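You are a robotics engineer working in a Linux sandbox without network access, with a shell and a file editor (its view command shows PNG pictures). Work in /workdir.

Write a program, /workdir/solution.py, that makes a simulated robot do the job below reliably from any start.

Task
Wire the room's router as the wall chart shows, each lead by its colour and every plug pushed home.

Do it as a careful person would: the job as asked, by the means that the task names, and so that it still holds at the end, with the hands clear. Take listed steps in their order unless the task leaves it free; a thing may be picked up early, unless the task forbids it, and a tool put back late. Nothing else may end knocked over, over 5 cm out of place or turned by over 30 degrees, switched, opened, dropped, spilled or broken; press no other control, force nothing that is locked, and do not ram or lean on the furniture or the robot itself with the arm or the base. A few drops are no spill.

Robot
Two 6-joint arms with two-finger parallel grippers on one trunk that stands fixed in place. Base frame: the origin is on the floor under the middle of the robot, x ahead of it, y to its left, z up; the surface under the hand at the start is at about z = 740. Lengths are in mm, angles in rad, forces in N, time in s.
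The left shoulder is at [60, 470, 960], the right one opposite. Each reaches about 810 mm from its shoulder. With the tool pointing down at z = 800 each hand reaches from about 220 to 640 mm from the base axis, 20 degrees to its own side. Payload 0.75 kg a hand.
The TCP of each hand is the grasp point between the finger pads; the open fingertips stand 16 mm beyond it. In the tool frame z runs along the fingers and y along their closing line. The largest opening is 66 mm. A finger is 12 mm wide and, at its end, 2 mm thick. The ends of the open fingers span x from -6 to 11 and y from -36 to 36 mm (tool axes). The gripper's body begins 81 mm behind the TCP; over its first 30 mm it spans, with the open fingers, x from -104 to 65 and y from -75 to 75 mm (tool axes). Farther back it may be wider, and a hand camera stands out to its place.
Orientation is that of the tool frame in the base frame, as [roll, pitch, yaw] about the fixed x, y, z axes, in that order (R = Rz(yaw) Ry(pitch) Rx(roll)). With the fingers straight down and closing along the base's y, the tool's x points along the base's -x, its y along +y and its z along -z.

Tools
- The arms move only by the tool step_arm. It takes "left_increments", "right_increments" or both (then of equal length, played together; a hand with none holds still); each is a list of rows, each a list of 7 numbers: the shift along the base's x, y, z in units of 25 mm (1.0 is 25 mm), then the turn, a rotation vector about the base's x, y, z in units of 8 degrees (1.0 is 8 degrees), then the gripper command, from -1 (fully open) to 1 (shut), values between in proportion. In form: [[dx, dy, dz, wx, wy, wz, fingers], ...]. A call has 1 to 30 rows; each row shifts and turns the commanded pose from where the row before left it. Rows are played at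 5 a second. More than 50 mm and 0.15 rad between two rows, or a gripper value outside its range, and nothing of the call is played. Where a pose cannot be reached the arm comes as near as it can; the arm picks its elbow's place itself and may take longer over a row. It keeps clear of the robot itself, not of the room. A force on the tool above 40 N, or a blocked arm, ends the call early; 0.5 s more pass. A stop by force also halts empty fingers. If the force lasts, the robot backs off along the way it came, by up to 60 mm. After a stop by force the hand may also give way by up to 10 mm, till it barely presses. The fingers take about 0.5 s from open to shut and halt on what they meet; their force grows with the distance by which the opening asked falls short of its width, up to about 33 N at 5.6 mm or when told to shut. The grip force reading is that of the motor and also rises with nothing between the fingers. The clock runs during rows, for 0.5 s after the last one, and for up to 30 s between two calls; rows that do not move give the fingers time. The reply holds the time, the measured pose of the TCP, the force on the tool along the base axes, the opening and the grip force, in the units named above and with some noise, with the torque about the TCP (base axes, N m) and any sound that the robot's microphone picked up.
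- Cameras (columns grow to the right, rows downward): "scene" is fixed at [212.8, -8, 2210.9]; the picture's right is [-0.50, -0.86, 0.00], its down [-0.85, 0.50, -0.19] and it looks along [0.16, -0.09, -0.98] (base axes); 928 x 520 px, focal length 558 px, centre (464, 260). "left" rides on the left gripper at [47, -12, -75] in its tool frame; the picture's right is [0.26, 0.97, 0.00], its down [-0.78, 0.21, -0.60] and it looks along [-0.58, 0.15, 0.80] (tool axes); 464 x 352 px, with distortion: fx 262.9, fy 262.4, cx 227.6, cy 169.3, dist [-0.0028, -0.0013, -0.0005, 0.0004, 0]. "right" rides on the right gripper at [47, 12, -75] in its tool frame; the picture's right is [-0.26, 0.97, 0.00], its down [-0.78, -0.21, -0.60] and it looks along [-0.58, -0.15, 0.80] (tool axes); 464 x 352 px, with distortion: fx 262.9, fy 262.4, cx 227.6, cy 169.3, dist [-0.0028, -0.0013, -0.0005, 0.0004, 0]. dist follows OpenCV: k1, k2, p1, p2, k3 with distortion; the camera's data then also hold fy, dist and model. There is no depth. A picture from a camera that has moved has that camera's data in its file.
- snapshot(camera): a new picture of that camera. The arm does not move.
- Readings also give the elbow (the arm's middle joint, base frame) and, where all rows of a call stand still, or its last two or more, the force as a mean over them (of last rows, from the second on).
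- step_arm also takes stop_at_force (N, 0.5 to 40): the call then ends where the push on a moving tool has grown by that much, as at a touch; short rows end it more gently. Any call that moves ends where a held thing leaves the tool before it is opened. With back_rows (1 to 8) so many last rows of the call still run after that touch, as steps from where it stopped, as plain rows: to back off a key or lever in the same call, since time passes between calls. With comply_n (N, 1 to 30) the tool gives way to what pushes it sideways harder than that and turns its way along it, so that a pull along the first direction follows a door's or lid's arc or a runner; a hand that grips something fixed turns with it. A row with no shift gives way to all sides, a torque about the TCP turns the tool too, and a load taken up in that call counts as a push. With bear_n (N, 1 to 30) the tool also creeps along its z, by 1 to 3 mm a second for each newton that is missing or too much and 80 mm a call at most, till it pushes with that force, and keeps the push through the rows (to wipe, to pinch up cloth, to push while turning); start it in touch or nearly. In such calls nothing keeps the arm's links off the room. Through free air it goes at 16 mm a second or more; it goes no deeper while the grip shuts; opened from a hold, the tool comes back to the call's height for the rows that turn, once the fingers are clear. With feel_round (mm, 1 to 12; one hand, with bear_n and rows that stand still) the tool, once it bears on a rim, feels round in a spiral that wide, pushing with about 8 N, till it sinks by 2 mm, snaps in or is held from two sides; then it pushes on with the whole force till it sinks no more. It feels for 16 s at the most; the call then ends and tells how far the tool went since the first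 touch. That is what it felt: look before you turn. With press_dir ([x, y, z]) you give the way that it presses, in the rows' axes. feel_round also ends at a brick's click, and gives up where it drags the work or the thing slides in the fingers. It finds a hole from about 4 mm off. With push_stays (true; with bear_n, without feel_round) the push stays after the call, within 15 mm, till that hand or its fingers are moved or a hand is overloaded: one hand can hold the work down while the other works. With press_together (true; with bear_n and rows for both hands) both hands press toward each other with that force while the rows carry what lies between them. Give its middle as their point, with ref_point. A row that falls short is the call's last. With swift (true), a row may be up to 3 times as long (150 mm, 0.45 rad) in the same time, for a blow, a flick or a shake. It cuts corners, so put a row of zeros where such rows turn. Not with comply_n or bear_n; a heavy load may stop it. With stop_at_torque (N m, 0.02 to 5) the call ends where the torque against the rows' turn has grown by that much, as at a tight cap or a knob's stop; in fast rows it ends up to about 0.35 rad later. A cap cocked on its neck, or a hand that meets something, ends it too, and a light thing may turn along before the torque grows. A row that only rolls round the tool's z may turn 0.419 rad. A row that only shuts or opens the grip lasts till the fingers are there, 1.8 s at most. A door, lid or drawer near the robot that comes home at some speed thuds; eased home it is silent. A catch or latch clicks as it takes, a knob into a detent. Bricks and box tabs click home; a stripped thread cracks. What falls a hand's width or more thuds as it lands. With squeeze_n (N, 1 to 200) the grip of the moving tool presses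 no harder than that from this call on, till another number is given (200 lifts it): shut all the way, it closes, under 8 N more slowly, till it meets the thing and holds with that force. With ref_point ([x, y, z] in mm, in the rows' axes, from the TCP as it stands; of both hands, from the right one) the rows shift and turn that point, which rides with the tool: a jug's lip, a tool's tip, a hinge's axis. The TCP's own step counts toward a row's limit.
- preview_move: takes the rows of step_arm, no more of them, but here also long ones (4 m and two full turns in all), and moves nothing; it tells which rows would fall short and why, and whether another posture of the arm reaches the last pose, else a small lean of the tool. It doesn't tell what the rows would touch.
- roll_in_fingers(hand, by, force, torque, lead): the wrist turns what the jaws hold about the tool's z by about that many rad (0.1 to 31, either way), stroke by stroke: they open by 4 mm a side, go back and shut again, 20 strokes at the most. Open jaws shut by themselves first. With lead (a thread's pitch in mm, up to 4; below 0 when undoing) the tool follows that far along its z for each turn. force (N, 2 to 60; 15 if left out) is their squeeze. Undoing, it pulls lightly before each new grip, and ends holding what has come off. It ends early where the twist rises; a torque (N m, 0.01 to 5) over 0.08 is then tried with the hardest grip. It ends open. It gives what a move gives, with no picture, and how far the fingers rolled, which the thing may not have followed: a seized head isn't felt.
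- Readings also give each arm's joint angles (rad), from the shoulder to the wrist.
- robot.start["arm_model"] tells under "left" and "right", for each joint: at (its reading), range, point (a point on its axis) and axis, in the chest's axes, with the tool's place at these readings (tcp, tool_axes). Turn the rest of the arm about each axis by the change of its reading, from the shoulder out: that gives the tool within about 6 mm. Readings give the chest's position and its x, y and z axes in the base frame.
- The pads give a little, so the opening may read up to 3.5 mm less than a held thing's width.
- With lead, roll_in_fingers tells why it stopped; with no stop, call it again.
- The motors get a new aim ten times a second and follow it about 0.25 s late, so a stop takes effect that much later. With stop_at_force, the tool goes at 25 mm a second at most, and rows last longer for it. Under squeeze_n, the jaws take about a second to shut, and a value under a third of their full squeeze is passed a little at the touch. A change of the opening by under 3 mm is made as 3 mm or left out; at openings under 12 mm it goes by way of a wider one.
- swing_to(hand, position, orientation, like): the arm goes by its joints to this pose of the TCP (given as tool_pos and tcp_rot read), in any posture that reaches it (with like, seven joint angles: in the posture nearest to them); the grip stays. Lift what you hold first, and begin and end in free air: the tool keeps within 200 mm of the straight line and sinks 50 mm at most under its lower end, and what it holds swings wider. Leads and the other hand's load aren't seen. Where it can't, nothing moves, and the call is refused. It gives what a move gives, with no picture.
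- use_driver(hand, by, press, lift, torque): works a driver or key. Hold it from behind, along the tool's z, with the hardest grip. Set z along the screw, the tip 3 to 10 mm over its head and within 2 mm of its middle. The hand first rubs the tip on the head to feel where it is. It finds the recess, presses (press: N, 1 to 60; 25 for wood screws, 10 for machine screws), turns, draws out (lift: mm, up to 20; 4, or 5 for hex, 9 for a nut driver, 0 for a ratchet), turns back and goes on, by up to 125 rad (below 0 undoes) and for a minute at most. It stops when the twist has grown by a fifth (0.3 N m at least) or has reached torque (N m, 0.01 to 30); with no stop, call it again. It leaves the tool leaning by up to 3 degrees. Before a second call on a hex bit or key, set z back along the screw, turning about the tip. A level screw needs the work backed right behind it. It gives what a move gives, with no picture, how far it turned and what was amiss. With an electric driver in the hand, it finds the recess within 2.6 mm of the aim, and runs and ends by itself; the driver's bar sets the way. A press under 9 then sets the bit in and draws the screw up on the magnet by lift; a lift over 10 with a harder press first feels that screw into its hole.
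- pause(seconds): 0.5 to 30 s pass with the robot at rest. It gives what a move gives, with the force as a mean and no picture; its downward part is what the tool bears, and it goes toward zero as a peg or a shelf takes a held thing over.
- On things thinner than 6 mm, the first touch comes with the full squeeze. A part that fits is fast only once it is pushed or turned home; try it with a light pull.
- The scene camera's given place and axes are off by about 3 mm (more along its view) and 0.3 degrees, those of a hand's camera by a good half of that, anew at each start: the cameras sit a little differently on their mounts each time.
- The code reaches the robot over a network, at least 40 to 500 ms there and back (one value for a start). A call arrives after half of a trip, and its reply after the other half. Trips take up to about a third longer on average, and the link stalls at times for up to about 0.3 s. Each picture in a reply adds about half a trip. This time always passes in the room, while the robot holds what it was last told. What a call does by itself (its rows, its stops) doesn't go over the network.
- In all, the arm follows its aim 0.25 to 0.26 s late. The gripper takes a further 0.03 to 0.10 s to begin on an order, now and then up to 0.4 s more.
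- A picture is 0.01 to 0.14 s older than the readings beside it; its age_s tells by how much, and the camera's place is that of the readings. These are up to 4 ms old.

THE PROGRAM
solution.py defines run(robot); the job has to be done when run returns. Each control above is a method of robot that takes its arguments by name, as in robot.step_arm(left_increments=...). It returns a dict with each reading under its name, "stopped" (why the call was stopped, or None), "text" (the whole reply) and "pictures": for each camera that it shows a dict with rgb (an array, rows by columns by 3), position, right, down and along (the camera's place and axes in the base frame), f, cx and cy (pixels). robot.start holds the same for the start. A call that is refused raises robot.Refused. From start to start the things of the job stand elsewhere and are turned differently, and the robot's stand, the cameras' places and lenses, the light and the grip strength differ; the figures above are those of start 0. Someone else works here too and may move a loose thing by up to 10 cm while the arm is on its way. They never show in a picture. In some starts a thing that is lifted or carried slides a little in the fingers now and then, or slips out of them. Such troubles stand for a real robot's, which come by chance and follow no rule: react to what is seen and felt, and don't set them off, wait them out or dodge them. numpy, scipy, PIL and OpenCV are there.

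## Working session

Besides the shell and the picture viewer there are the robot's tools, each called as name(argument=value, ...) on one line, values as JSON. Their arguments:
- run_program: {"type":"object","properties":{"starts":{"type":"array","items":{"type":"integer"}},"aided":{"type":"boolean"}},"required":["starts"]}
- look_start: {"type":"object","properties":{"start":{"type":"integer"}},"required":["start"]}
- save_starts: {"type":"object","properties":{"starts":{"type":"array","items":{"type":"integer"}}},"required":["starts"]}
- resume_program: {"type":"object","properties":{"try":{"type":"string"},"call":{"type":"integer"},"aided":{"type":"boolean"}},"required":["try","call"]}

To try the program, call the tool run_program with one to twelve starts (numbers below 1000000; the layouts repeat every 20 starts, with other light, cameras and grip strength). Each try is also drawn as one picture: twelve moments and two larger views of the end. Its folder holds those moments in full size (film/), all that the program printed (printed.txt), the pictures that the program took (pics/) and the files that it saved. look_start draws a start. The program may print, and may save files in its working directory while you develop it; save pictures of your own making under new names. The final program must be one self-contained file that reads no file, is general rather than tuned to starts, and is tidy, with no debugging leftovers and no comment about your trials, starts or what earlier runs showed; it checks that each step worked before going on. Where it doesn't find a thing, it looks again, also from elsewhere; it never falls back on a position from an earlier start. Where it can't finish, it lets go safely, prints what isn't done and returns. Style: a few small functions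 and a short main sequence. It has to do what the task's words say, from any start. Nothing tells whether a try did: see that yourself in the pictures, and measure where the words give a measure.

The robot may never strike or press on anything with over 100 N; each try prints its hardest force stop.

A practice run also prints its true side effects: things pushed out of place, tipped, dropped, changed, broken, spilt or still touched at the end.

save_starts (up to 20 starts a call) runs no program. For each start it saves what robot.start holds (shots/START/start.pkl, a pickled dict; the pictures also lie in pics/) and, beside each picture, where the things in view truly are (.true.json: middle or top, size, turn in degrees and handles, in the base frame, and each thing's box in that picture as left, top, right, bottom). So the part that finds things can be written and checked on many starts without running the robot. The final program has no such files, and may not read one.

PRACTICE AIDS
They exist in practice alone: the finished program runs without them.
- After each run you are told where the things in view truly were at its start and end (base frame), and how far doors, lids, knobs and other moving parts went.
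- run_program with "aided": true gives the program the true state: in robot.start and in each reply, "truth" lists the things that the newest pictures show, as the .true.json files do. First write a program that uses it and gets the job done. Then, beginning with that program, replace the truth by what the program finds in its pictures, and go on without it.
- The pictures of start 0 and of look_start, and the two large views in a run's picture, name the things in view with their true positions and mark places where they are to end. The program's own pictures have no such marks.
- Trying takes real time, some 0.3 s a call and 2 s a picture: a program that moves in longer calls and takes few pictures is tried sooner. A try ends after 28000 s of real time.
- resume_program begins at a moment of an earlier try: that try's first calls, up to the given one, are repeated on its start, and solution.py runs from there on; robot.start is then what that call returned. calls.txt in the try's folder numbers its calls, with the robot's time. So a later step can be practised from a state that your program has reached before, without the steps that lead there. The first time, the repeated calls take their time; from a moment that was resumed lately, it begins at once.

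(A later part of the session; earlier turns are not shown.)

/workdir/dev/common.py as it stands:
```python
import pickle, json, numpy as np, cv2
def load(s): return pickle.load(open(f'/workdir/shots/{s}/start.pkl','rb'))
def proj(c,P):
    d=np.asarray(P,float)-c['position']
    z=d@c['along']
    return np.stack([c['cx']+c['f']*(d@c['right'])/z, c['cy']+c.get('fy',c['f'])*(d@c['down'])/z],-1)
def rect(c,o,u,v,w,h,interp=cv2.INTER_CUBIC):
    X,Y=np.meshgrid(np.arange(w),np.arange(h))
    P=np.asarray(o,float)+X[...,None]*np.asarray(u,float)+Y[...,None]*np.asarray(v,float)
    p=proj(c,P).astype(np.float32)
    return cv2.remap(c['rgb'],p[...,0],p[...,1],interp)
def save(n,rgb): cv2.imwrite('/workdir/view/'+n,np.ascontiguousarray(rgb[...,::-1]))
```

View /workdir/view/sc0.png

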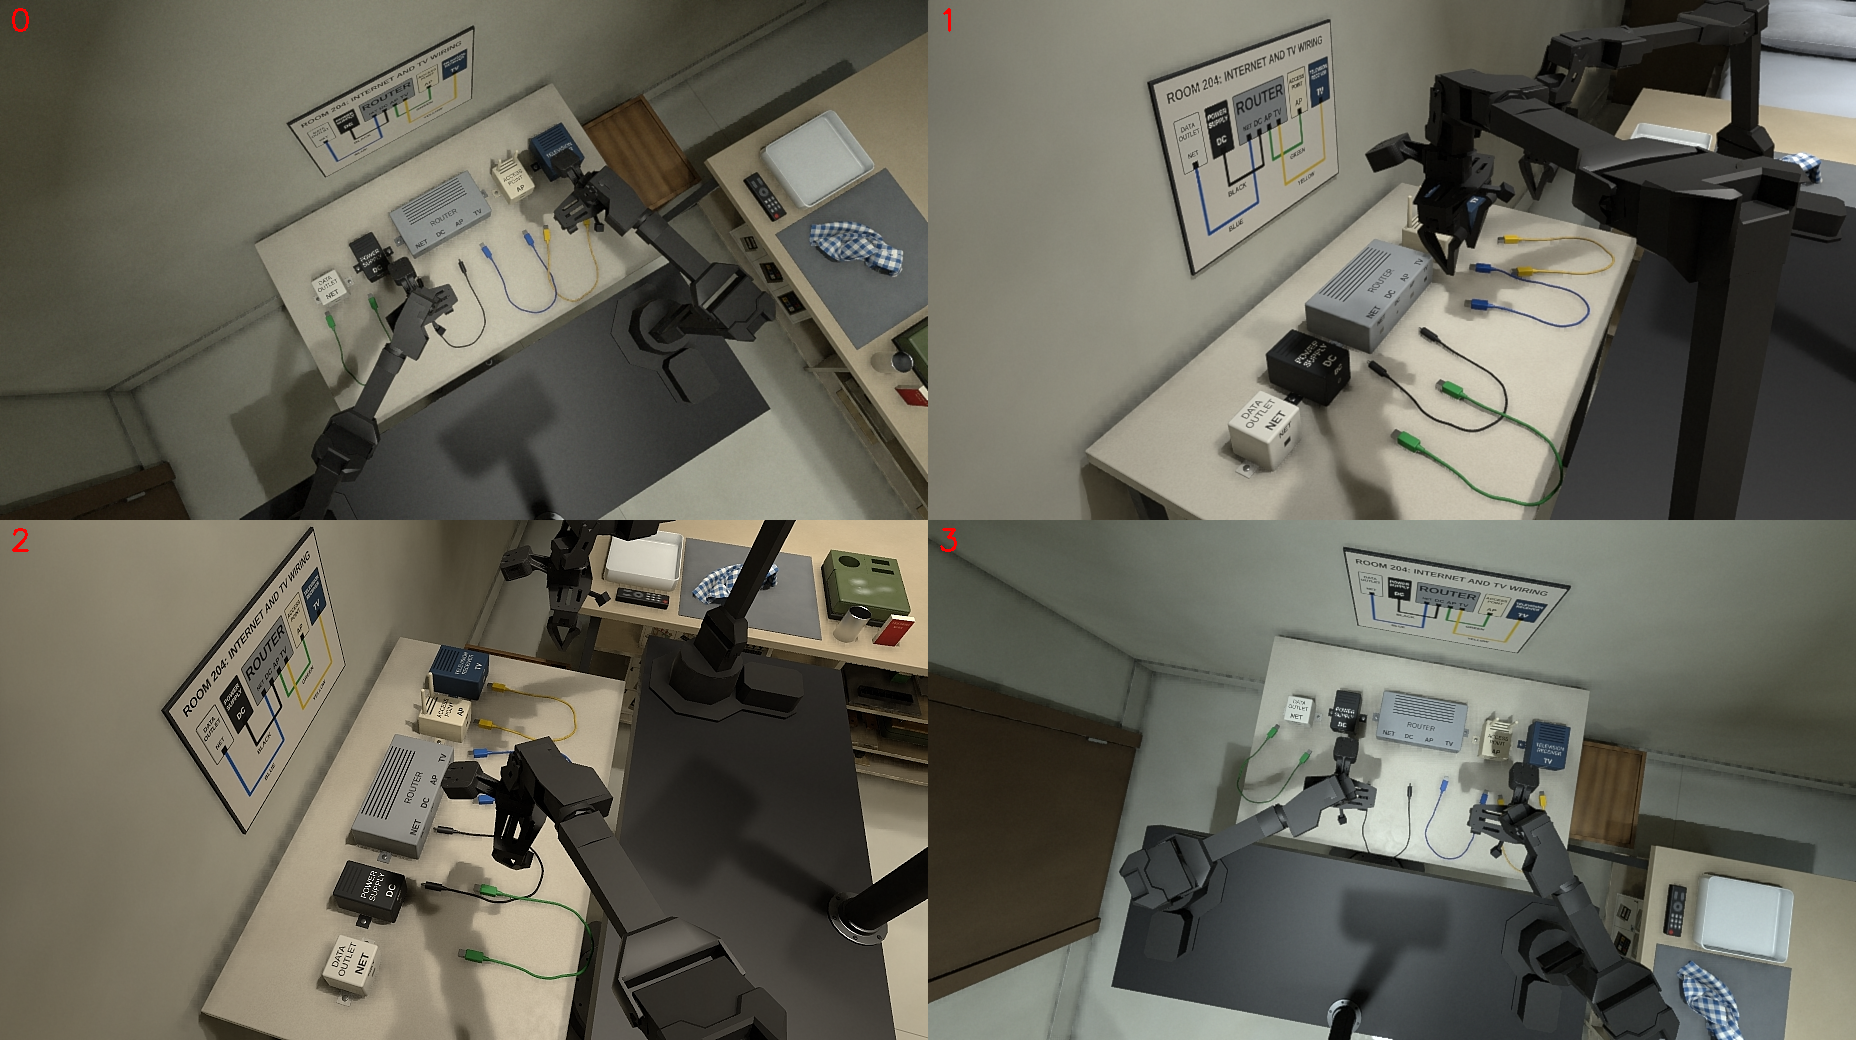

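View /workdir/view/sc1.png

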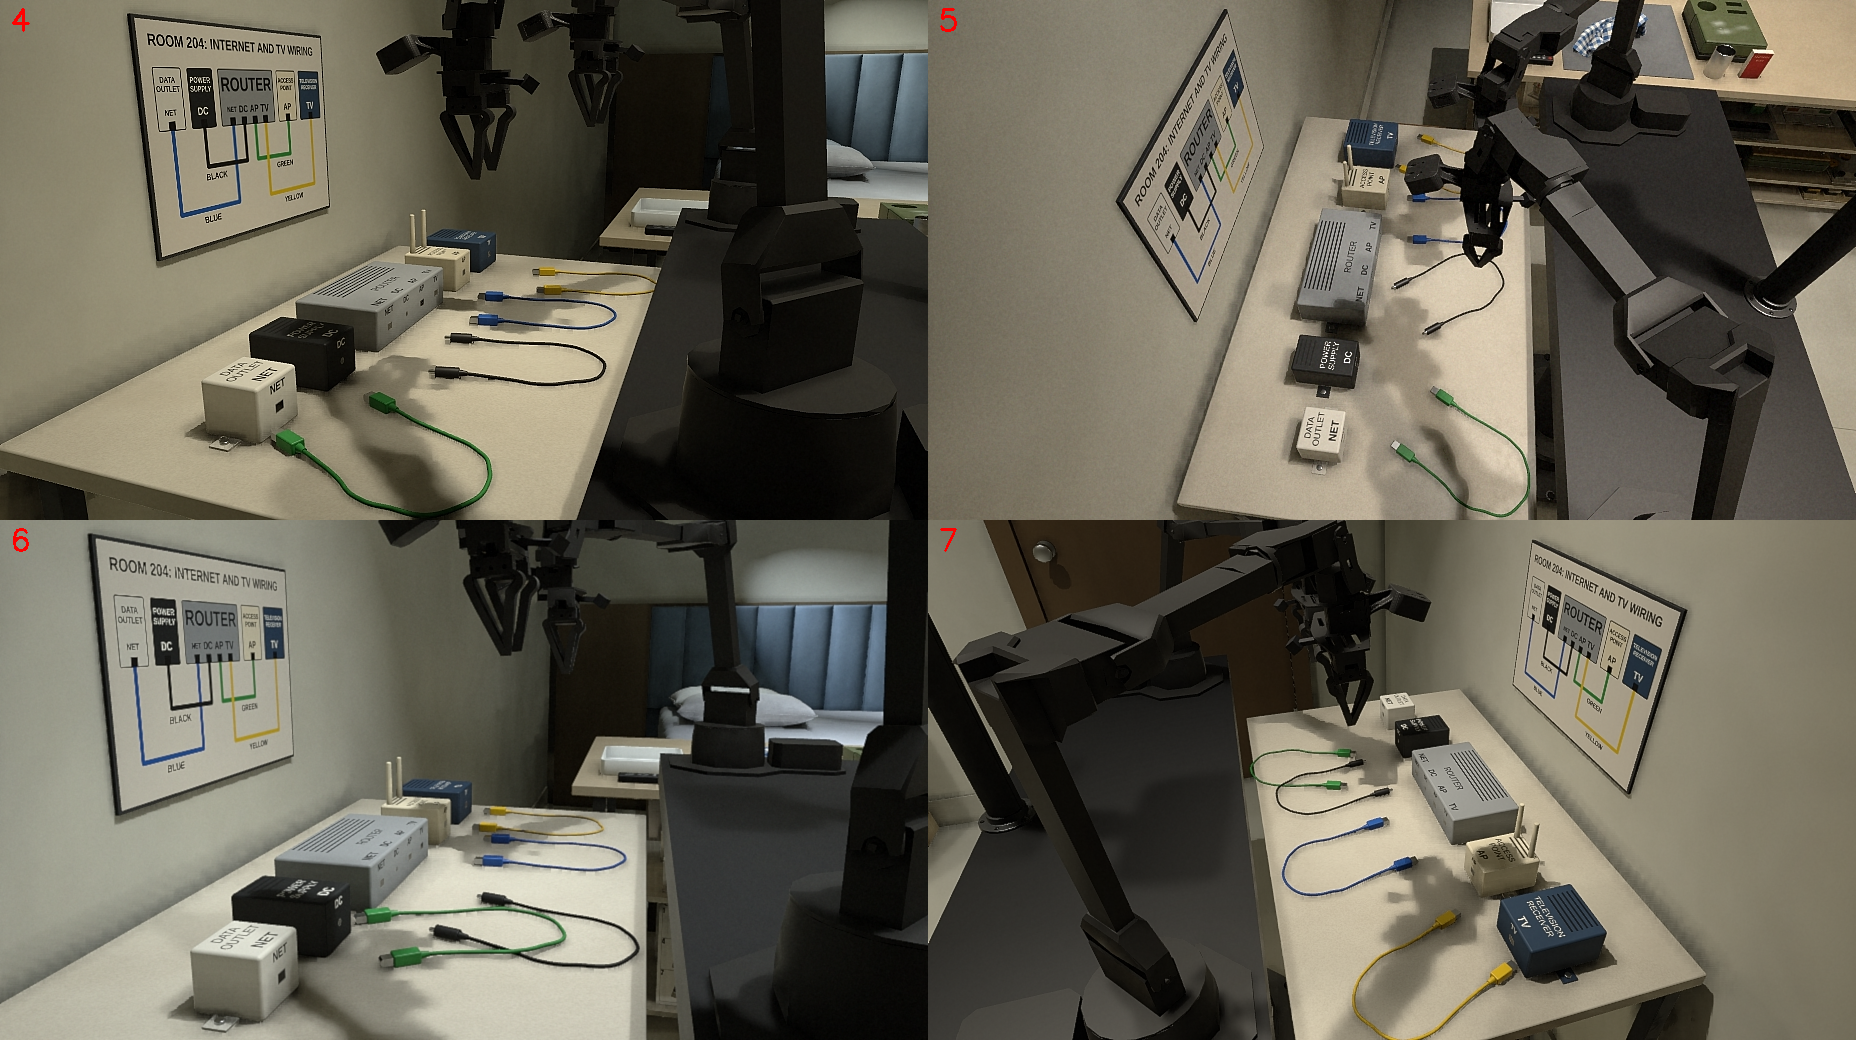

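View /workdir/view/sc2.png

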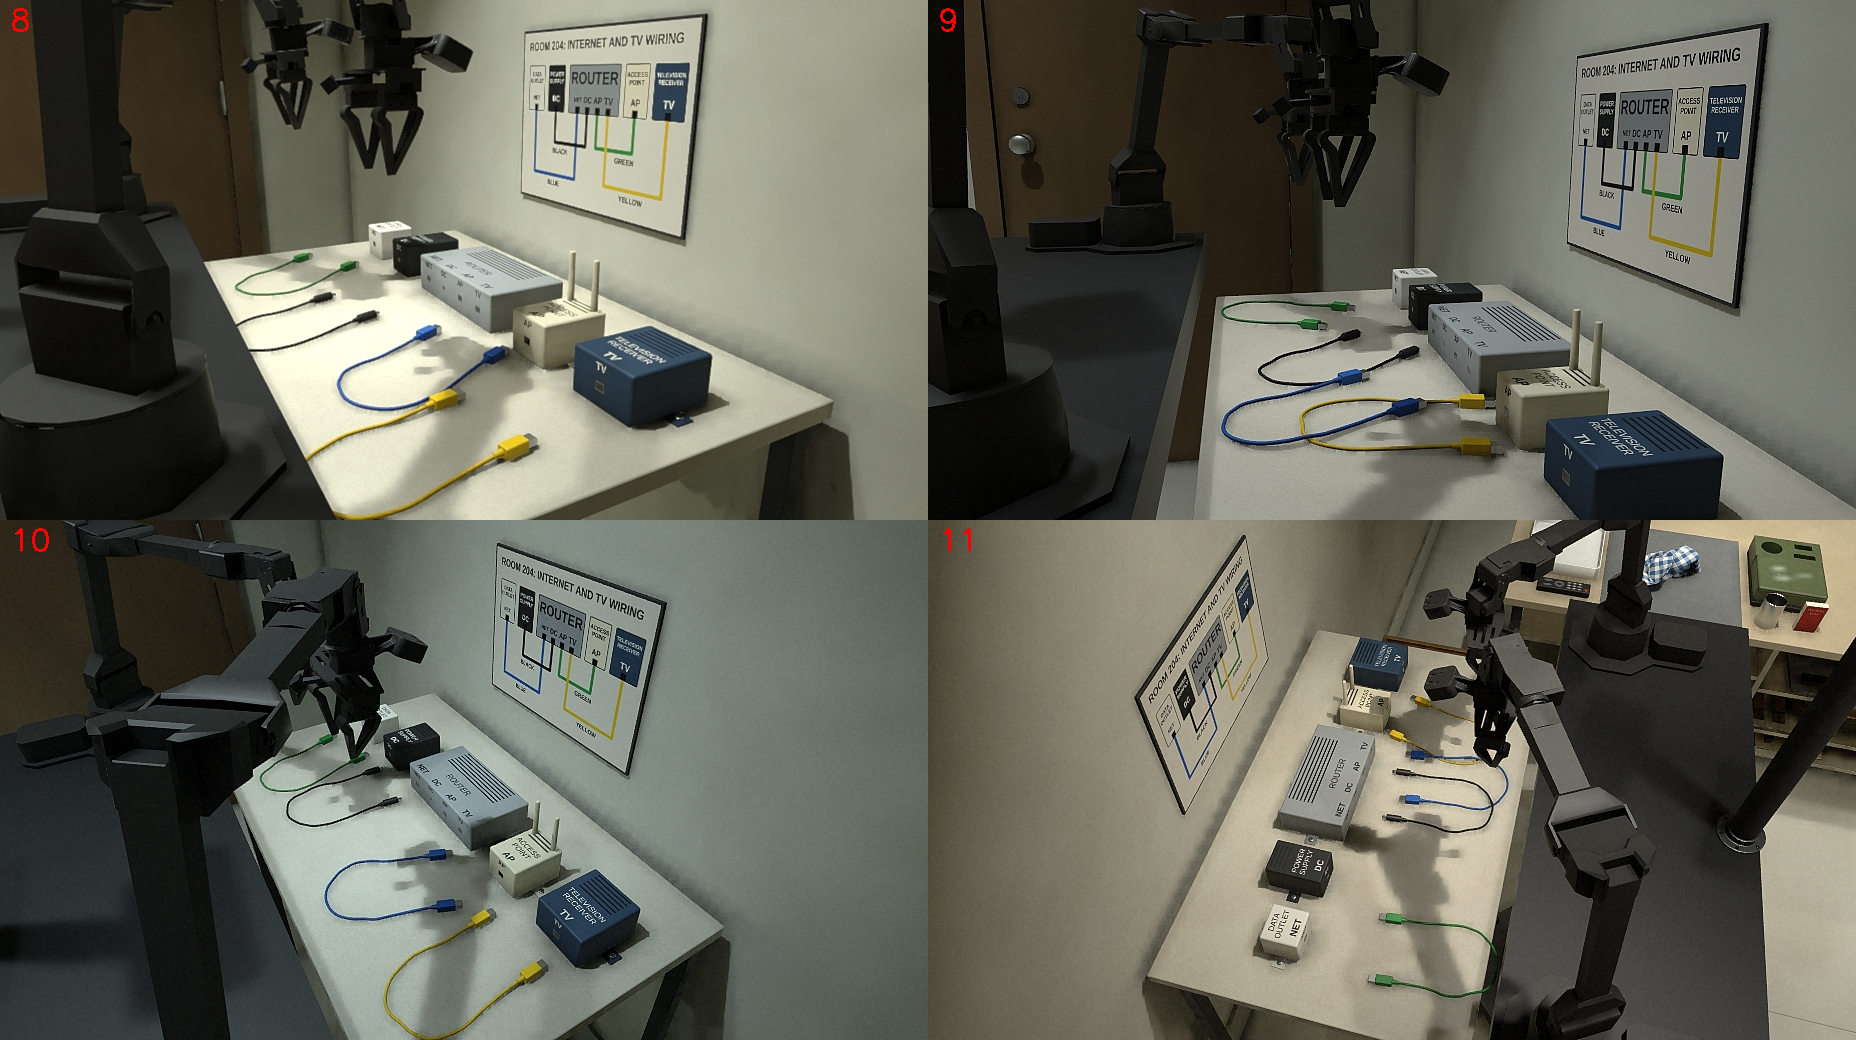

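View /workdir/view/sc3.png

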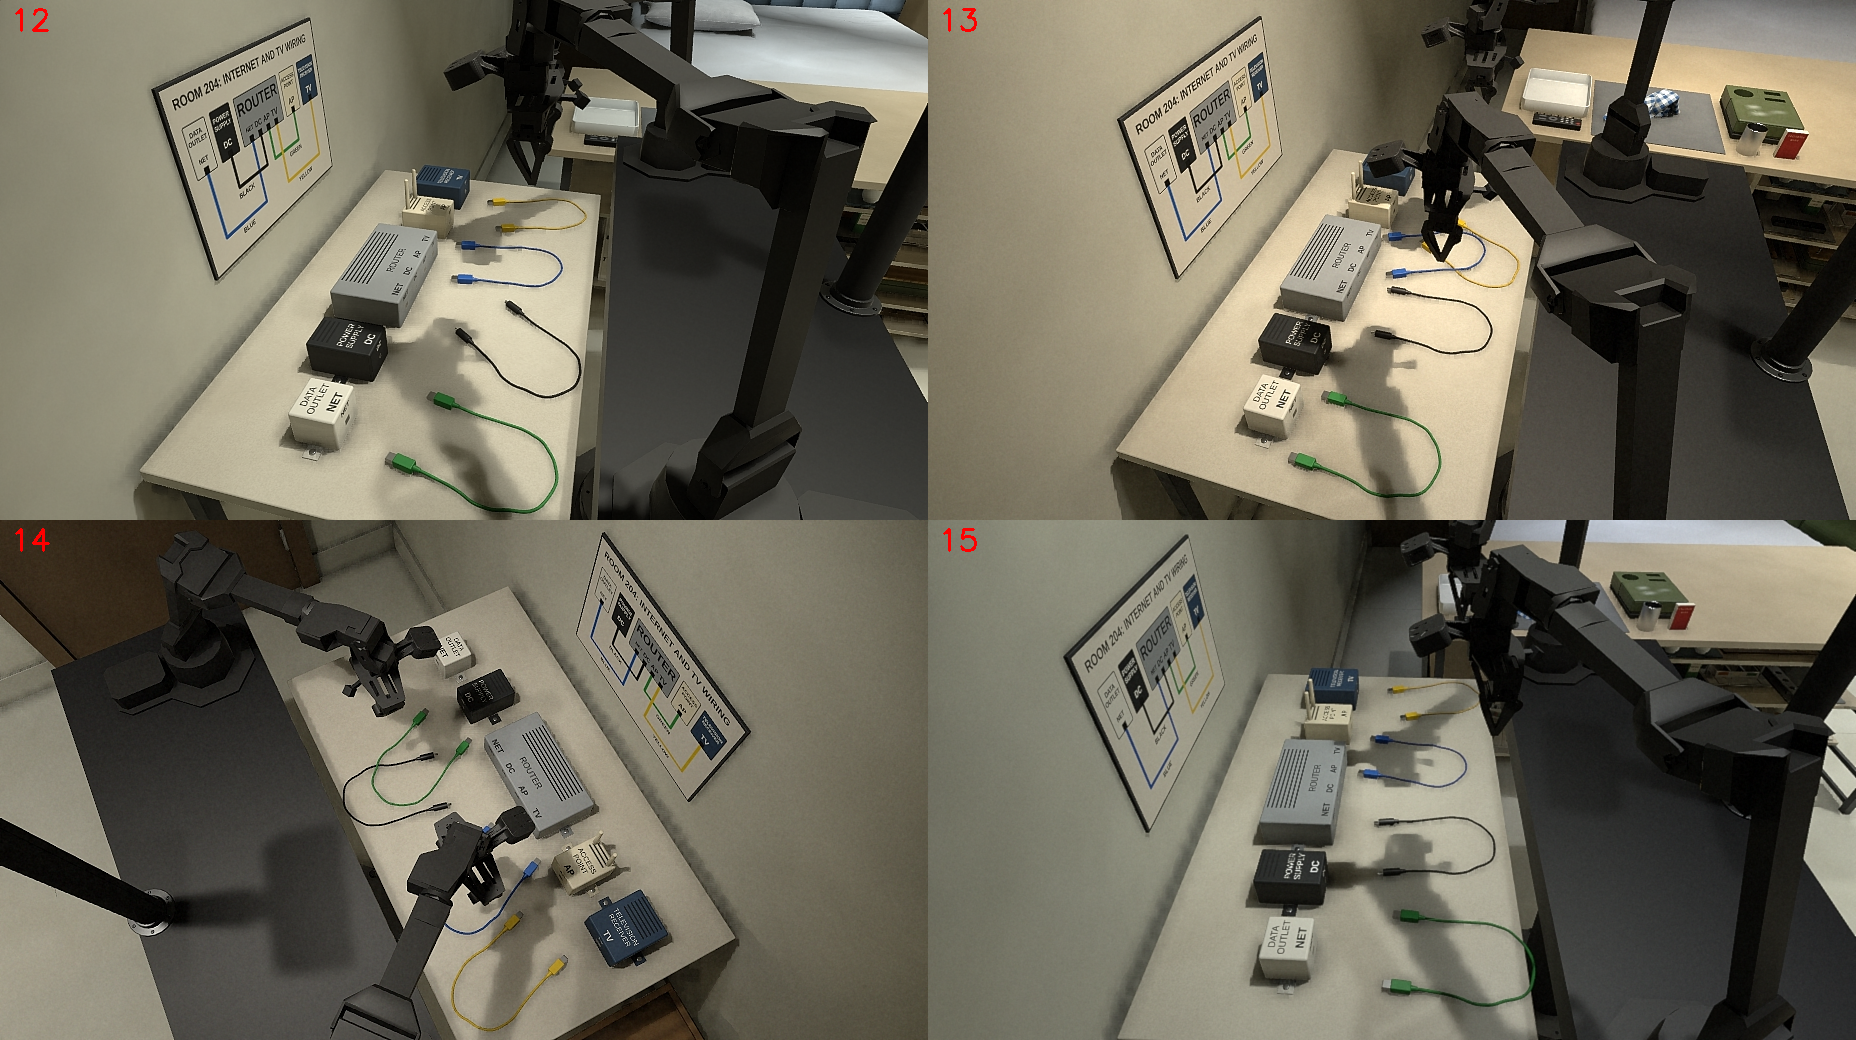

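View /workdir/view/sc4.png

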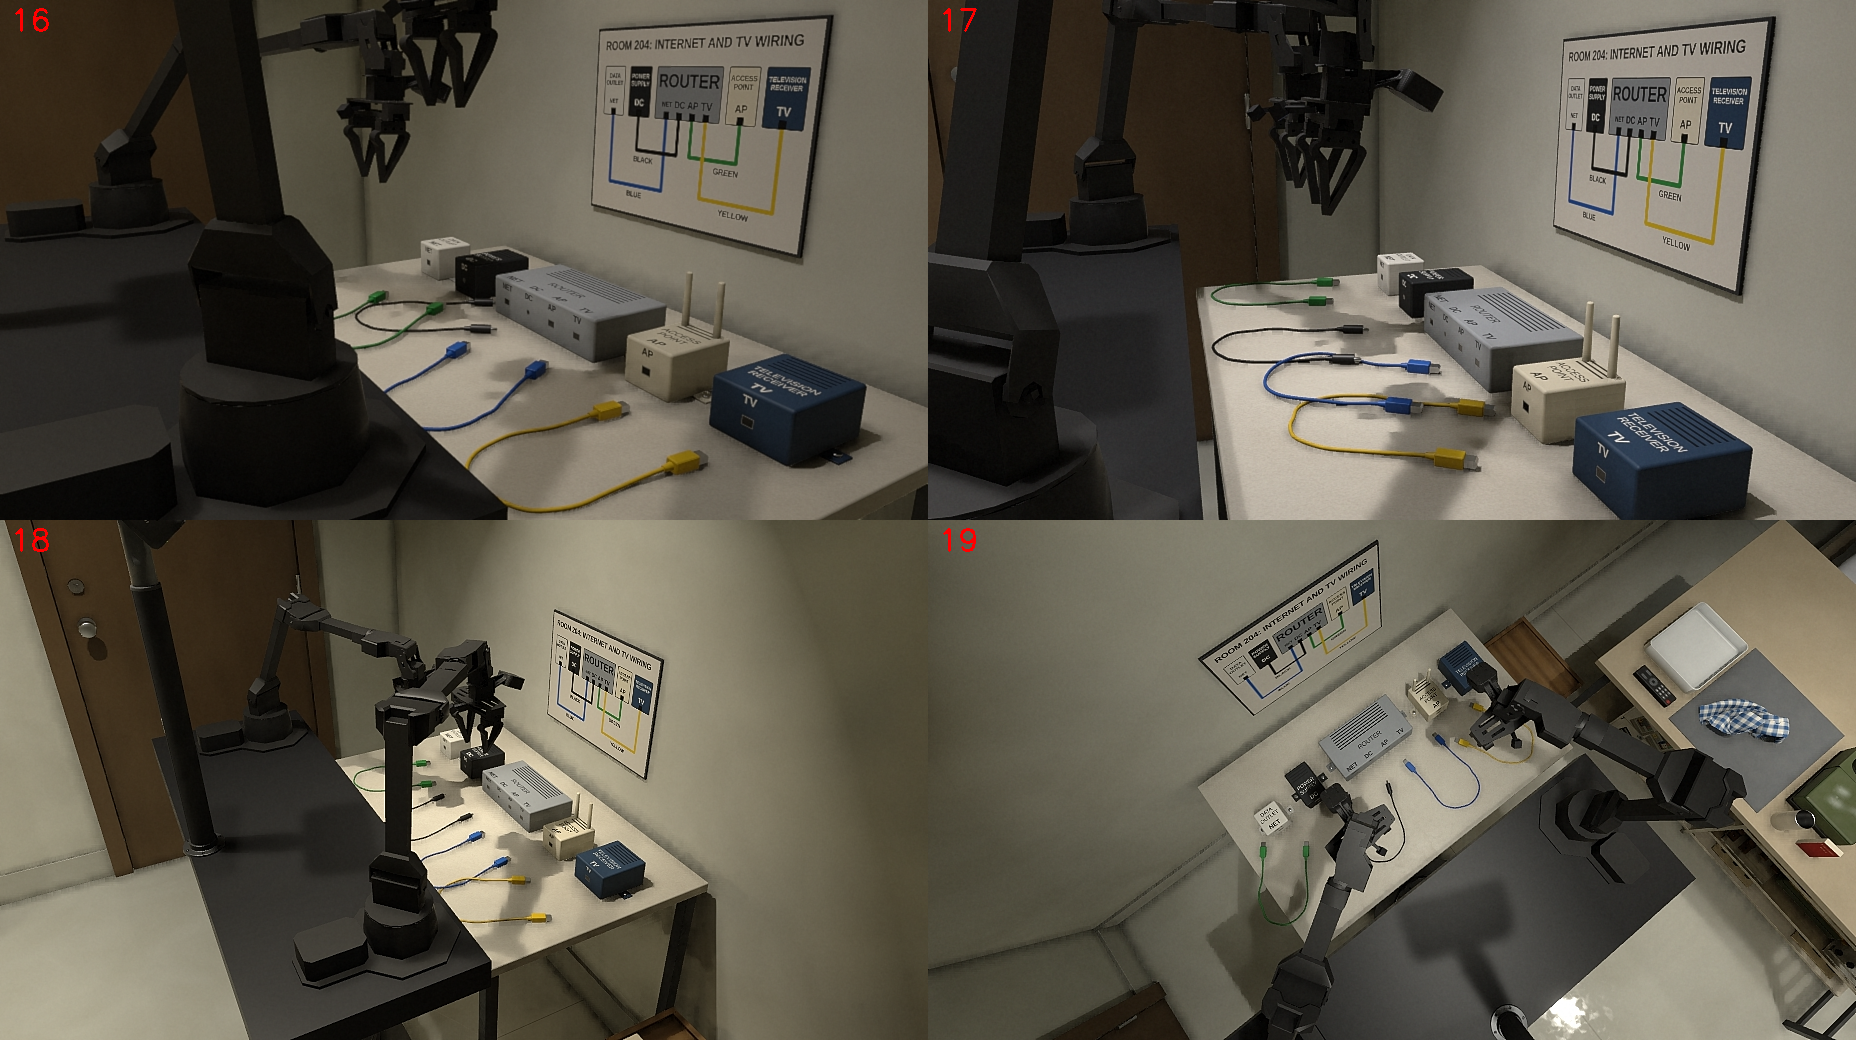

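```bash
cd /workdir/dev; cat > v2.py <<'E'
from common import *
names=set()
for s in range(20):
    seen={}
    for c in ('scene','left','right'):
        for t in json.load(open(f'../shots/{s}/pics/000_{c}.true.json'))['things']:
            names.add(t['name'])
            if 'plug' in t['name']: seen[(t['name'],tuple(t['centre']))]=t
    print(s,' | '.join(f"{k[0][:2]} {k[1][0]:.0f},{k[1][1]:.0f},{k[1][2]:.0f} y{t.get('yaw'):.0f} t{t.get('tilt')}" for k,t in sorted(seen.items(),key=lambda kv:-kv[0][1][1])))
print(names)
E
python3 v2.py
```

```text
0 gr 492,225,747 y-97 t90 | gr 478,106,747 y-97 t90 | bl 457,-27,747 y-98 t90 | bl 441,-146,747 y-98 t90 | bl 447,-223,747 y-88 t90 | bl 419,-339,747 y-92 t90 | ye 405,-387,747 y-116 t88 | ye 388,-503,747 y-115 t90
1 gr 389,287,747 y-97 t90 | bl 497,182,747 y-108 t90 | gr 375,168,747 y-99 t88 | bl 460,68,747 y-108 t90 | bl 417,-50,747 y-72 t90 | bl 453,-164,747 y-72 t90 | ye 378,-192,747 y-58 t90 | ye 441,-293,747 y-58 t90
2 gr 376,203,747 y-87 t90 | bl 480,100,747 y-86 t90 | gr 383,80,747 y-89 t88 | bl 495,-20,747 y-83 t90 | bl 438,-111,747 y-70 t90 | bl 480,-223,747 y-70 t90 | ye 490,-306,747 y-90 t90 | ye 490,-426,747 y-90 t90
3 gr 492,354,747 y-118 t90 | gr 436,248,747 y-118 t90 | bl 378,52,747 y-83 t90 | bl 392,-67,747 y-83 t90 | bl 429,-162,747 y-99 t90 | bl 410,-280,747 y-99 t90 | ye 403,-331,747 y-75 t90 | ye 435,-447,747 y-75 t90
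4 gr 495,408,747 y-113 t90 | gr 447,298,747 y-113 t90 | bl 408,195,747 y-78 t90 | bl 433,78,747 y-78 t90 | bl 423,-7,747 y-77 t90 | bl 451,-124,747 y-77 t90 | ye 366,-194,747 y-72 t90 | ye 404,-308,747 y-72 t90
5 gr 421,335,747 y-119 t90 | gr 363,230,747 y-119 t90 | bl 394,95,747 y-53 t90 | bl 466,0,747 y-53 t90 | bl 442,-116,747 y-84 t90 | bl 456,-236,747 y-84 t90 | ye 495,-321,747 y-110 t90 | ye 454,-433,747 y-110 t90
6 gr 443,273,747 y-55 t90 | bl 416,202,747 y-104 t90 | gr 511,175,747 y-55 t90 | bl 387,86,747 y-104 t90 | bl 422,-67,747 y-84 t90 | bl 434,-186,747 y-84 t90 | ye 469,-252,747 y-87 t90 | ye 475,-372,747 y-87 t90
7 gr 403,167,747 y-112 t90 | bl 418,119,747 y-84 t90 | gr 356,52,747 y-111 t90 | bl 444,1,747 y-83 t90 | bl 407,-92,747 y-81 t90 | bl 426,-210,747 y-81 t90 | ye 454,-347,747 y-70 t90 | ye 495,-459,747 y-70 t90
8 gr 385,322,747 y-58 t90 | gr 449,221,747 y-58 t90 | bl 353,68,747 y-74 t90 | bl 387,-47,747 y-74 t90 | bl 442,-148,747 y-67 t90 | bl 489,-259,747 y-67 t90 | ye 377,-334,747 y-81 t90 | ye 395,-452,747 y-81 t90
9 gr 421,265,747 y-121 t90 | gr 359,163,747 y-121 t90 | bl 411,92,747 y-54 t90 | bl 481,-5,747 y-54 t90 | bl 384,-87,747 y-66 t90 | ye 515,-196,747 y-106 t90 | bl 433,-197,747 y-67 t90 | ye 481,-312,747 y-106 t90
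10 gr 437,370,747 y-73 t90 | gr 470,255,747 y-78 t90 | bl 476,190,747 y-92 t90 | bl 462,72,747 y-95 t90 | bl 469,-115,747 y-113 t90 | bl 422,-225,747 y-113 t90 | ye 455,-277,747 y-86 t90 | ye 464,-397,747 y-86 t90
11 gr 372,412,747 y-84 t90 | gr 385,293,747 y-84 t90 | bl 442,75,747 y-85 t90 | bl 418,21,747 y-81 t90 | bl 452,-44,747 y-85 t90 | bl 435,-98,747 y-81 t89 | ye 494,-140,747 y-105 t90 | ye 465,-257,747 y-105 t90
12 gr 430,414,747 y-101 t90 | gr 406,297,747 y-101 t90 | bl 410,150,747 y-127 t90 | bl 338,54,747 y-127 t90 | bl 448,-7,747 y-80 t90 | bl 470,-125,747 y-80 t90 | ye 400,-215,747 y-69 t90 | ye 442,-327,747 y-69 t90
13 gr 483,342,747 y-93 t90 | gr 476,222,747 y-93 t90 | bl 442,66,747 y-88 t90 | bl 447,-54,747 y-88 t90 | bl 462,-102,747 y-62 t90 | ye 423,-204,747 y-123 t90 | bl 505,-215,747 y-66 t90 | ye 377,-307,747 y-116 t90
14 gr 431,180,747 y-65 t90 | bl 404,88,747 y-102 t90 | gr 484,72,747 y-64 t90 | bl 379,-29,747 y-102 t90 | bl 437,-123,747 y-67 t90 | bl 484,-234,747 y-67 t90 | ye 399,-312,747 y-73 t90 | ye 434,-426,747 y-73 t90
15 gr 393,320,747 y-95 t90 | gr 383,201,747 y-95 t90 | bl 415,113,747 y-83 t90 | bl 430,-6,747 y-83 t90 | bl 472,-142,747 y-98 t90 | bl 455,-260,747 y-98 t90 | ye 389,-353,747 y-72 t90 | ye 426,-468,747 y-72 t90
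16 gr 387,99,747 y-58 t90 | gr 442,-1,747 y-58 t89 | bl 524,-14,747 y-124 t90 | bl 457,-114,747 y-126 t90 | bl 388,-165,747 y-63 t90 | bl 442,-272,747 y-63 t90 | ye 447,-403,747 y-94 t90 | ye 438,-523,747 y-94 t90
17 gr 435,399,747 y-108 t90 | gr 398,285,747 y-108 t90 | bl 420,127,747 y-110 t90 | bl 378,15,747 y-110 t90 | bl 468,-42,747 y-120 t90 | bl 408,-146,747 y-120 t90 | ye 486,-176,747 y-124 t90 | ye 420,-276,747 y-124 t90
18 gr 438,258,747 y-108 t90 | gr 401,144,747 y-108 t90 | bl 398,65,747 y-81 t90 | bl 417,-54,747 y-81 t90 | bl 399,-141,747 y-79 t90 | bl 401,-261,747 y-81 t90 | ye 402,-338,747 y-120 t89 | ye 373,-465,747 y-117 t90
19 gr 509,259,747 y-127 t90 | gr 437,162,747 y-127 t90 | bl 480,-18,747 y-111 t90 | bl 436,-130,747 y-111 t90 | bl 450,-218,747 y-85 t90 | bl 461,-337,747 y-85 t90 | ye 411,-386,747 y-60 t90 | ye 470,-490,747 y-60 t90
{'yellow lead', 'green plug', 'green lead', 'black plug', 'blue lead', 'black lead', 'yellow plug', 'blue plug'}
```

```bash
cd /workdir
cat > solution.py <<'E'
import numpy as np, pickle, time
from scipy.spatial.transform import Rotation as Rot
DOWN=np.diag([-1.,1,-1])
def pose(r,h): return np.array(r[h+'_tool_pos']), Rot.from_euler('xyz',r[h+'_tcp_rot']).as_matrix()
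def run(robot):
    log=[]
    r=robot.start
    cmd={h:list(pose(r,h)) for h in ('left','right')}
    def go(h,p,R,g=-1,step=25,hold=0):
        nonlocal r
        d=np.array(p)-cmd[h][0]; w=Rot.from_matrix(R@cmd[h][1].T).as_rotvec()
        n=int(max(1,np.ceil(np.linalg.norm(d)/step),np.ceil(np.linalg.norm(w)/.1)))
        rows=[[*(d/n/25),*(np.degrees(w)/n/8),g]]*n+[[0]*6+[g]]*hold
        r=robot.step_arm(**{h+'_increments':rows})
        cmd[h]=[np.array(p,float),R]
        q,Q=pose(r,h)
        print(h,np.round(p,1),'err',np.round(q-p,1),np.round(np.degrees(Rot.from_matrix(Q@R.T).as_rotvec()),2),r['stopped'],r[h+'_ft_force'],r['time'],list(r['pictures']))
        log.append(r)
    def snap(c):
        s=robot.snapshot(camera=c); log.append(s); return s
    go('right',[330,-480,1000],DOWN)
    print(r['text'])
    go('left',[400,-100,900],DOWN); s=snap('left'); print(s['text'], s.keys())
    go('left',[450,-100,830],DOWN); snap('left')
    go('left',[480,-100,790],DOWN); snap('left'); snap('scene')
    for i in range(4):
        go('left',[480,-100-i-1,790],DOWN)
    for i in range(4):
        go('left',[480,-104+i+1,790],DOWN)
    for i in range(4):
        go('left',[480,-100,790+i+1],DOWN)
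    for i in range(4):
        go('left',[480,-100,794-i-1],DOWN)
    go('left',[480,-100,790],DOWN,g=.6); snap('left')
    go('left',[490,60,790],DOWN,g=.6); snap('left')
    go('left',[500,180,790],DOWN,g=.6); snap('left')
    go('left',[400,300,950],DOWN,g=.6); snap('left')
    go('right',[450,-300,800],DOWN,g=.6); snap('right')
    go('right',[430,-430,800],DOWN,g=.6); snap('right');snap('scene')
    pickle.dump(log,open('log.pkl','wb'))
E
```

```text
(no output)
```

run_program(starts=[0], aided=true)

```text
start 0: the program ran to its end; ended at 32 s after 37 calls; force stops 0; side effects: none; picture: runs/002_start0/film.png
truly, at the start (base frame, mm): blue lead middle [310.0, -274.0, 744.0]; blue plug middle [447.0, -223.0, 747.0], turned -88.0 degrees; blue plug middle [419.0, -339.0, 747.0], turned -92.0 degrees; black lead middle [329.0, -70.0, 743.0]; black plug middle [457.0, -27.0, 747.0], turned -98.0 degrees; black plug middle [441.0, -146.0, 747.0], turned -98.0 degrees; green lead middle [362.0, 180.0, 743.0]; green plug middle [492.0, 225.0, 747.0], turned -97.0 degrees; green plug middle [478.0, 106.0, 747.0], turned -97.0 degrees; yellow lead middle [282.0, -398.0, 744.0]; yellow plug middle [405.0, -387.0, 747.0], turned -116.0 degrees; yellow plug middle [388.0, -503.0, 747.0], turned -115.0 degrees
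truly, at the end (base frame, mm): blue lead middle [310.0, -274.0, 744.0]; blue plug middle [447.0, -223.0, 747.0], turned -88.0 degrees; blue plug middle [419.0, -339.0, 747.0], turned -92.0 degrees; black lead middle [329.0, -70.0, 743.0]; black plug middle [457.0, -27.0, 747.0], turned -98.0 degrees; black plug middle [441.0, -146.0, 747.0], turned -98.0 degrees; green lead middle [362.0, 180.0, 743.0]; green plug middle [492.0, 225.0, 747.0], turned -97.0 degrees; green plug middle [478.0, 106.0, 747.0], turned -97.0 degrees; yellow lead middle [282.0, -398.0, 744.0]; yellow plug middle [405.0, -387.0, 747.0], turned -116.0 degrees; yellow plug middle [388.0, -503.0, 747.0], turned -115.0 degrees
es: [[1.0, 0.0, 0.0], [0.0, 1.0, 0.0], [0.0, 0.0, 1.0]]
left [ 400 -100  900] err [-41.4  88.   61.9] [ 0.9   0.63 -0.33] None [-2.1, 2.6, 0.2] 2.5 []
taken dict_keys(['stopped', 'text', 'taken', 'truth', 'pictures'])
left [ 450 -100  830] err [-55.7  89.8  85.9] [-0.03  0.23 -0.09] None [0.2, 0.3, 2.3] 4.1 []
left [ 480 -100  790] err [-78.1  90.7 112. ] [-0.03  0.23 -0.09] None [-0.5, 0.3, 1.3] 5.1 []
left [ 480 -101  790] err [-78.   91.6 110.7] [-0.03  0.23 -0.09] None [-0.3, 0.6, 2.0] 6.2 []
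left [ 480 -102  790] err [-78.1  92.6 110.5] [ 0.09  0.23 -0.09] None [0.4, 0.1, 0.7] 7.0 []
left [ 480 -103  790] err [-78.1  93.6 110.2] [ 0.09  0.23 -0.09] None [0.4, 0.4, 1.4] 7.9 []
left [ 480 -104  790] err [-78.   94.4 109.6] [-0.03  0.23 -0.09] None [-0.7, 0.9, 1.2] 8.7 []
left [ 480 -103  790] err [-78.   93.4 109.3] [-0.03  0.23 -0.09] None [0.0, 1.1, 1.3] 9.5 []
left [ 480 -102  790] err [-78.1  92.5 109.1] [-0.03  0.23 -0.09] None [0.5, 0.3, 1.1] 10.3 []
left [ 480 -101  790] err [-78.   91.5 109. ] [ 0.09  0.29 -0.21] None [-0.4, 0.6, 0.8] 11.1 []
left [ 480 -100  790] err [-78.1  90.6 108.9] [ 0.09  0.29 -0.21] None [-0.3, 1.0, 1.3] 11.9 []
left [ 480 -100  791] err [-78.7  91.  107.8] [ 0.21  0.63 -0.21] None [-0.5, 0.0, 1.0] 12.7 []
left [ 480 -100  792] err [-78.5  91.2 106.7] [ 0.21  0.63 -0.21] None [-0.3, 0.5, 1.3] 13.5 []
left [ 480 -100  793] err [-78.9  92.1 105.4] [ 0.49  0.8  -0.21] None [-0.1, 0.9, 0.9] 14.3 []
left [ 480 -100  794] err [-79.   92.3 104.4] [ 0.49  0.8  -0.21] None [-0.3, 0.0, 1.2] 15.2 []
left [ 480 -100  793] err [-79.   92.2 105.4] [ 0.49  0.8  -0.21] None [-0.9, 0.1, 0.6] 16.0 []
left [ 480 -100  792] err [-78.9  92.2 106.4] [ 0.49  0.8  -0.21] None [-0.2, 0.5, 0.9] 16.8 []
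left [ 480 -100  791] err [-78.9  92.2 107.3] [ 0.49  0.8  -0.21] None [-0.5, 0.0, 0.5] 17.6 []
left [ 480 -100  790] err [-79.2  92.4 107.1] [ 0.61  0.92 -0.21] None [-0.9, 1.2, 0.7] 18.4 []
left [ 480 -100  790] err [-78.7  92.4 106.7] [ 0.49  0.69 -0.21] None [-2.5, 2.6, 1.5] 19.6 []
left [490  60 790] err [-76.4  91.8 101.3] [ 0.89  1.43 -0.05] None [7.6, -5.5, -0.9] 21.8 []
left [500 180 790] err [-77.3  92.4 104.5] [ 0.49  1.37 -0.04] None [5.6, -3.2, 0.0] 23.6 []
left [400 300 950] err [-78.4  91.2 107.1] [ 0.09  1.38 -0.09] None [0.3, -0.5, -3.6] 26.2 []
right [ 450 -300  800] err [-6.6 -2.4  0.1] [-0.21  0.4   0.32] None [-4.2, -1.6, 1.7] 29.3 []
right [ 430 -430  800] err [-4.2  0.9 -6.2] [-0.03  1.03  0.02] None [4.9, 0.2, -1.6] 31.3 []
```

```bash
cd /workdir; ls runs/002_start0 runs/002_start0/*/; head -30 runs/002_start0/printed.txt; head -12 runs/002_start0/calls.txt | cut -c1-300; python3 -c "
import pickle
L=pickle.load(open('runs/002_start0/log.pkl','rb'))
print(L[1]['text']); print(L[3]['text']); print(L[5]['text']);print(L[2]['truth'])
"
```

```text
runs/002_start0:
calls.txt
film
film.png
log.pkl
pics
printed.txt
solution.py

runs/002_start0/film/:
00_0s.png
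01_5s.png
02_5s.png
03_5s.png
04_11s.png
05_17s.png
06_17s.png
07_22s.png
08_29s.png
09_32s.png
10_32s.png
11_32s.png

runs/002_start0/pics/:
000_left.json
000_left.png
000_right.json
000_right.png
000_scene.json
000_scene.png
003_left.json
003_left.png
005_left.json
005_left.png
008_left.json
008_left.png
009_scene.json
009_scene.png
029_left.json
029_left.png
032_left.json
032_left.png
034_left.json
034_left.png
036_left.json
036_left.png
039_right.json
039_right.png
041_right.json
041_right.png
042_scene.json
042_scene.png
right [ 330 -480 1000] err [ 0.6  0.2 -0.7] [ 0.02  0.69 -0.09] None [5.1, -0.5, 0.4] 1.6 []
time: 1.6
left_tool_pos: [352.2, 0.0, 971.1]
left_tcp_rot: [3.126, -0.009, 3.136]
left_ft_force: [3.7, -6.2, 2.0]
left_ft_torque: [0.06, 0.12, -0.02]
left_width: 66.0
left_gripper_force: 0.2
left_joint angles: [1.016, 0.833, 0.0, 0.562, 0.0, 1.766, 1.009]
left_elbow: [197.9, 248.2, 1118.1]
right_tool_pos: [330.6, -479.8, 999.3]
right_tcp_rot: [-3.142, -0.012, 3.14]
right_ft_force: [5.1, -0.5, 0.4]
right_ft_torque: [-0.05, 0.15, 0.02]
right_width: 66.0
right_gripper_force: 0.1
right_joint angles: [-0.037, -0.26, 0.0, 2.053, 0.0, 1.361, -0.035]
right_elbow: [41.2, -468.9, 1265.0]
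right joints allow a turn about the tool's z of: [2.967, -2.967]
chest position: [-0.1, 0.1, 960.1]
chest axes: [[1.0, 0.0, 0.0], [0.0, 1.0, 0.0], [0.0, 0.0, 1.0]]
left [ 400 -100  900] err [-41.4  88.   61.9] [ 0.9   0.63 -0.33] None [-2.1, 2.6, 0.2] 2.5 []
taken dict_keys(['stopped', 'text', 'taken', 'truth', 'pictures'])
left [ 450 -100  830] err [-55.7  89.8  85.9] [-0.03  0.23 -0.09] None [0.2, 0.3, 2.3] 4.1 []
left [ 480 -100  790] err [-78.1  90.7 112. ] [-0.03  0.23 -0.09] None [-0.5, 0.3, 1.3] 5.1 []
left [ 480 -101  790] err [-78.   91.6 110.7] [-0.03  0.23 -0.09] None [-0.3, 0.6, 2.0] 6.2 []
left [ 480 -102  790] err [-78.1  92.6 110.5] [ 0.09  0.23 -0.09] None [0.4, 0.1, 0.7] 7.0 []
left [ 480 -103  790] err [-78.1  93.6 110.2] [ 0.09  0.23 -0.09] None [0.4, 0.4, 1.4] 7.9 []
left [ 480 -104  790] err [-78.   94.4 109.6] [-0.03  0.23 -0.09] None [-0.7, 0.9, 1.2] 8.7 []
left [ 480 -103  790] err [-78.   93.4 109.3] [-0.03  0.23 -0.09] None [0.0, 1.1, 1.3] 9.5 []
1 1.6 s step_arm
2 2.5 s step_arm
3 2.6 s snapshot
4 4.1 s step_arm
5 4.2 s snapshot
6 5.1 s step_arm
7 5.2 s snapshot
8 5.3 s snapshot
9 6.2 s step_arm
10 7.0 s step_arm
11 7.9 s step_arm
12 8.7 s step_arm
time: 2.5
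left_tool_pos: [358.6, -12.0, 961.9]
left_tcp_rot: [3.126, -0.011, 3.136]
left_ft_force: [-2.1, 2.6, 0.2]
left_ft_torque: [-0.05, -0.1, -0.01]
left_width: 66.0
left_gripper_force: 0.1
left_joint angles: [1.016, 1.012, 0.0, 0.244, 0.002, 1.906, 1.011]
left_elbow: [211.0, 227.0, 1069.0]
left hand out of reach, approached as far as the arm can: row 1 (row 1: the arm is stretched; short by 4.0 mm and 0.0 rad)
right_tool_pos: [330.0, -479.4, 999.0]
right_tcp_rot: [3.14, -0.012, 3.14]
right_ft_force: [5.6, 0.2, 1.5]
right_ft_torque: [-0.04, 0.17, -0.01]
right_width: 66.0
right_gripper_force: 0.0
right_joint angles: [-0.037, -0.262, 0.0, 2.054, 0.0, 1.361, -0.035]
right_elbow: [39.9, -468.9, 1265.1]
left joints allow a turn about the tool's z of: [4.014, -1.92]
chest position: [-0.1, 0.1, 960.1]
chest axes: [[1.0, 0.0, 0.0], [0.0, 1.0, 0.0], [0.0, 0.0, 1.0]]
time: 4.1
left_tool_pos: [394.3, -10.2, 915.9]
left_tcp_rot: [-3.141, -0.004, 3.14]
left_ft_force: [0.2, 0.3, 2.3]
left_ft_torque: [0.18, 0.04, 0.03]
left_width: 66.0
left_gripper_force: 0.1
left_joint angles: [0.962, 1.11, 0.0, 0.206, 0.003, 1.827, 0.96]
left_elbow: [229.1, 228.0, 1039.9]
left hand out of reach, approached as far as the arm can: row 4 (row 4: the arm is stretched; short by 22.0 mm and 0.0 rad)
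right_tool_pos: [329.9, -479.4, 998.9]
right_tcp_rot: [3.14, -0.012, 3.14]
right_ft_force: [3.7, 1.1, 1.7]
right_ft_torque: [0.0, 0.13, 0.0]
right_width: 66.0
right_gripper_force: 0.0
right_joint angles: [-0.037, -0.262, 0.0, 2.056, 0.0, 1.361, -0.035]
right_elbow: [39.9, -468.9, 1265.1]
left joints allow a turn about the tool's z of: [4.014, -2.094]
chest position: [-0.1, 0.1, 960.1]
chest axes: [[1.0, 0.0, 0.0], [0.0, 1.0, 0.0], [0.0, 0.0, 1.0]]
time: 5.1
left_tool_pos: [401.9, -9.3, 902.0]
left_tcp_rot: [-3.141, -0.004, 3.14]
left_ft_force: [-0.5, 0.3, 1.3]
left_ft_torque: [0.14, 0.04, 0.04]
left_width: 66.0
left_gripper_force: 0.1
left_joint angles: [0.949, 1.136, 0.0, 0.199, 0.003, 1.806, 0.948]
left_elbow: [233.1, 227.8, 1032.0]
left hand out of reach, approached as far as the arm can: row 1 (row 1: the arm is stretched; short by 9.0 mm and 0.0 rad)
right_tool_pos: [329.8, -479.4, 998.9]
right_tcp_rot: [3.14, -0.012, 3.14]
right_ft_force: [3.6, -0.4, 0.6]
right_ft_torque: [-0.05, 0.12, 0.01]
right_width: 66.0
right_gripper_force: 0.0
right_joint angles: [-0.037, -0.262, 0.0, 2.056, 0.0, 1.361, -0.035]
right_elbow: [39.9, -468.9, 1265.1]
left joints allow a turn about the tool's z of: [4.014, -2.094]
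chest position: [-0.1, 0.1, 960.1]
chest axes: [[1.0, 0.0, 0.0], [0.0, 1.0, 0.0], [0.0, 0.0, 1.0]]
[{'name': 'blue lead', 'centre': [310.0, -274.0, 744.0], 'corners': [[395.0, -338.0, 747.0], [422.0, -224.0, 747.0], [267.0, -223.0, 742.0], [244.0, -314.0, 748.0]], 'top_z': 748.0}, {'name': 'blue plug', 'centre': [447.0, -223.0, 747.0], 'size': [16.0, 14.0, 53.0], 'yaw': -88.0, 'tilt': 90, 'foot_top_z': [740.0, 754.0]}, {'name': 'blue plug', 'centre': [419.0, -339.0, 747.0], 'size': [16.0, 14.0, 53.0], 'yaw': -92.0, 'tilt': 90, 'foot_top_z': [740.0, 754.0]}, {'name': 'black lead', 'centre': [329.0, -70.0, 743.0], 'corners': [[419.0, -143.0, 747.0], [435.0, -24.0, 747.0], [276.0, -17.0, 742.0], [277.0, -116.0, 742.0]], 'top_z': 747.0}, {'name': 'black plug', 'centre': [457.0, -27.0, 747.0], 'size': [14.0, 14.0, 50.0], 'yaw': -98.0, 'tilt': 90, 'foot_top_z': [740.0, 754.0]}, {'name': 'black plug', 'centre': [441.0, -146.0, 747.0], 'size': [14.0, 14.0, 50.0], 'yaw': -98.0, 'tilt': 90, 'foot_top_z': [740.0, 754.0]}, {'name': 'green lead', 'centre': [362.0, 180.0, 743.0], 'corners': [[453.0, 109.0, 747.0], [468.0, 228.0, 747.0], [309.0, 232.0, 742.0], [302.0, 145.0, 742.0]], 'top_z': 747.0}, {'name': 'green plug', 'centre': [492.0, 225.0, 747.0], 'size': [16.0, 14.0, 53.0], 'yaw': -97.0, 'tilt': 90, 'foot_top_z': [740.0, 754.0]}, {'name': 'green plug', 'centre': [478.0, 106.0, 747.0], 'size': [16.0, 14.0, 53.0], 'yaw': -97.0, 'tilt': 90, 'foot_top_z': [740.0, 754.0]}, {'name': 'yellow lead', 'centre': [282.0, -398.0, 744.0], 'corners': [[366.0, -492.0, 747.0], [383.0, -377.0, 748.0], [239.0, -334.0, 742.0], [223.0, -428.0, 742.0]], 'top_z': 748.0}, {'name': 'yellow plug', 'centre': [405.0, -387.0, 747.0], 'size': [16.0, 14.0, 53.0], 'yaw': -116.0, 'tilt': 88, 'foot_top_z': [740.0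, 755.0]}, {'name': 'yellow plug', 'centre': [388.0, -503.0, 747.0], 'size': [16.0, 14.0, 53.0], 'yaw': -115.0, 'tilt': 90, 'foot_top_z': [740.0, 754.0]}]
```

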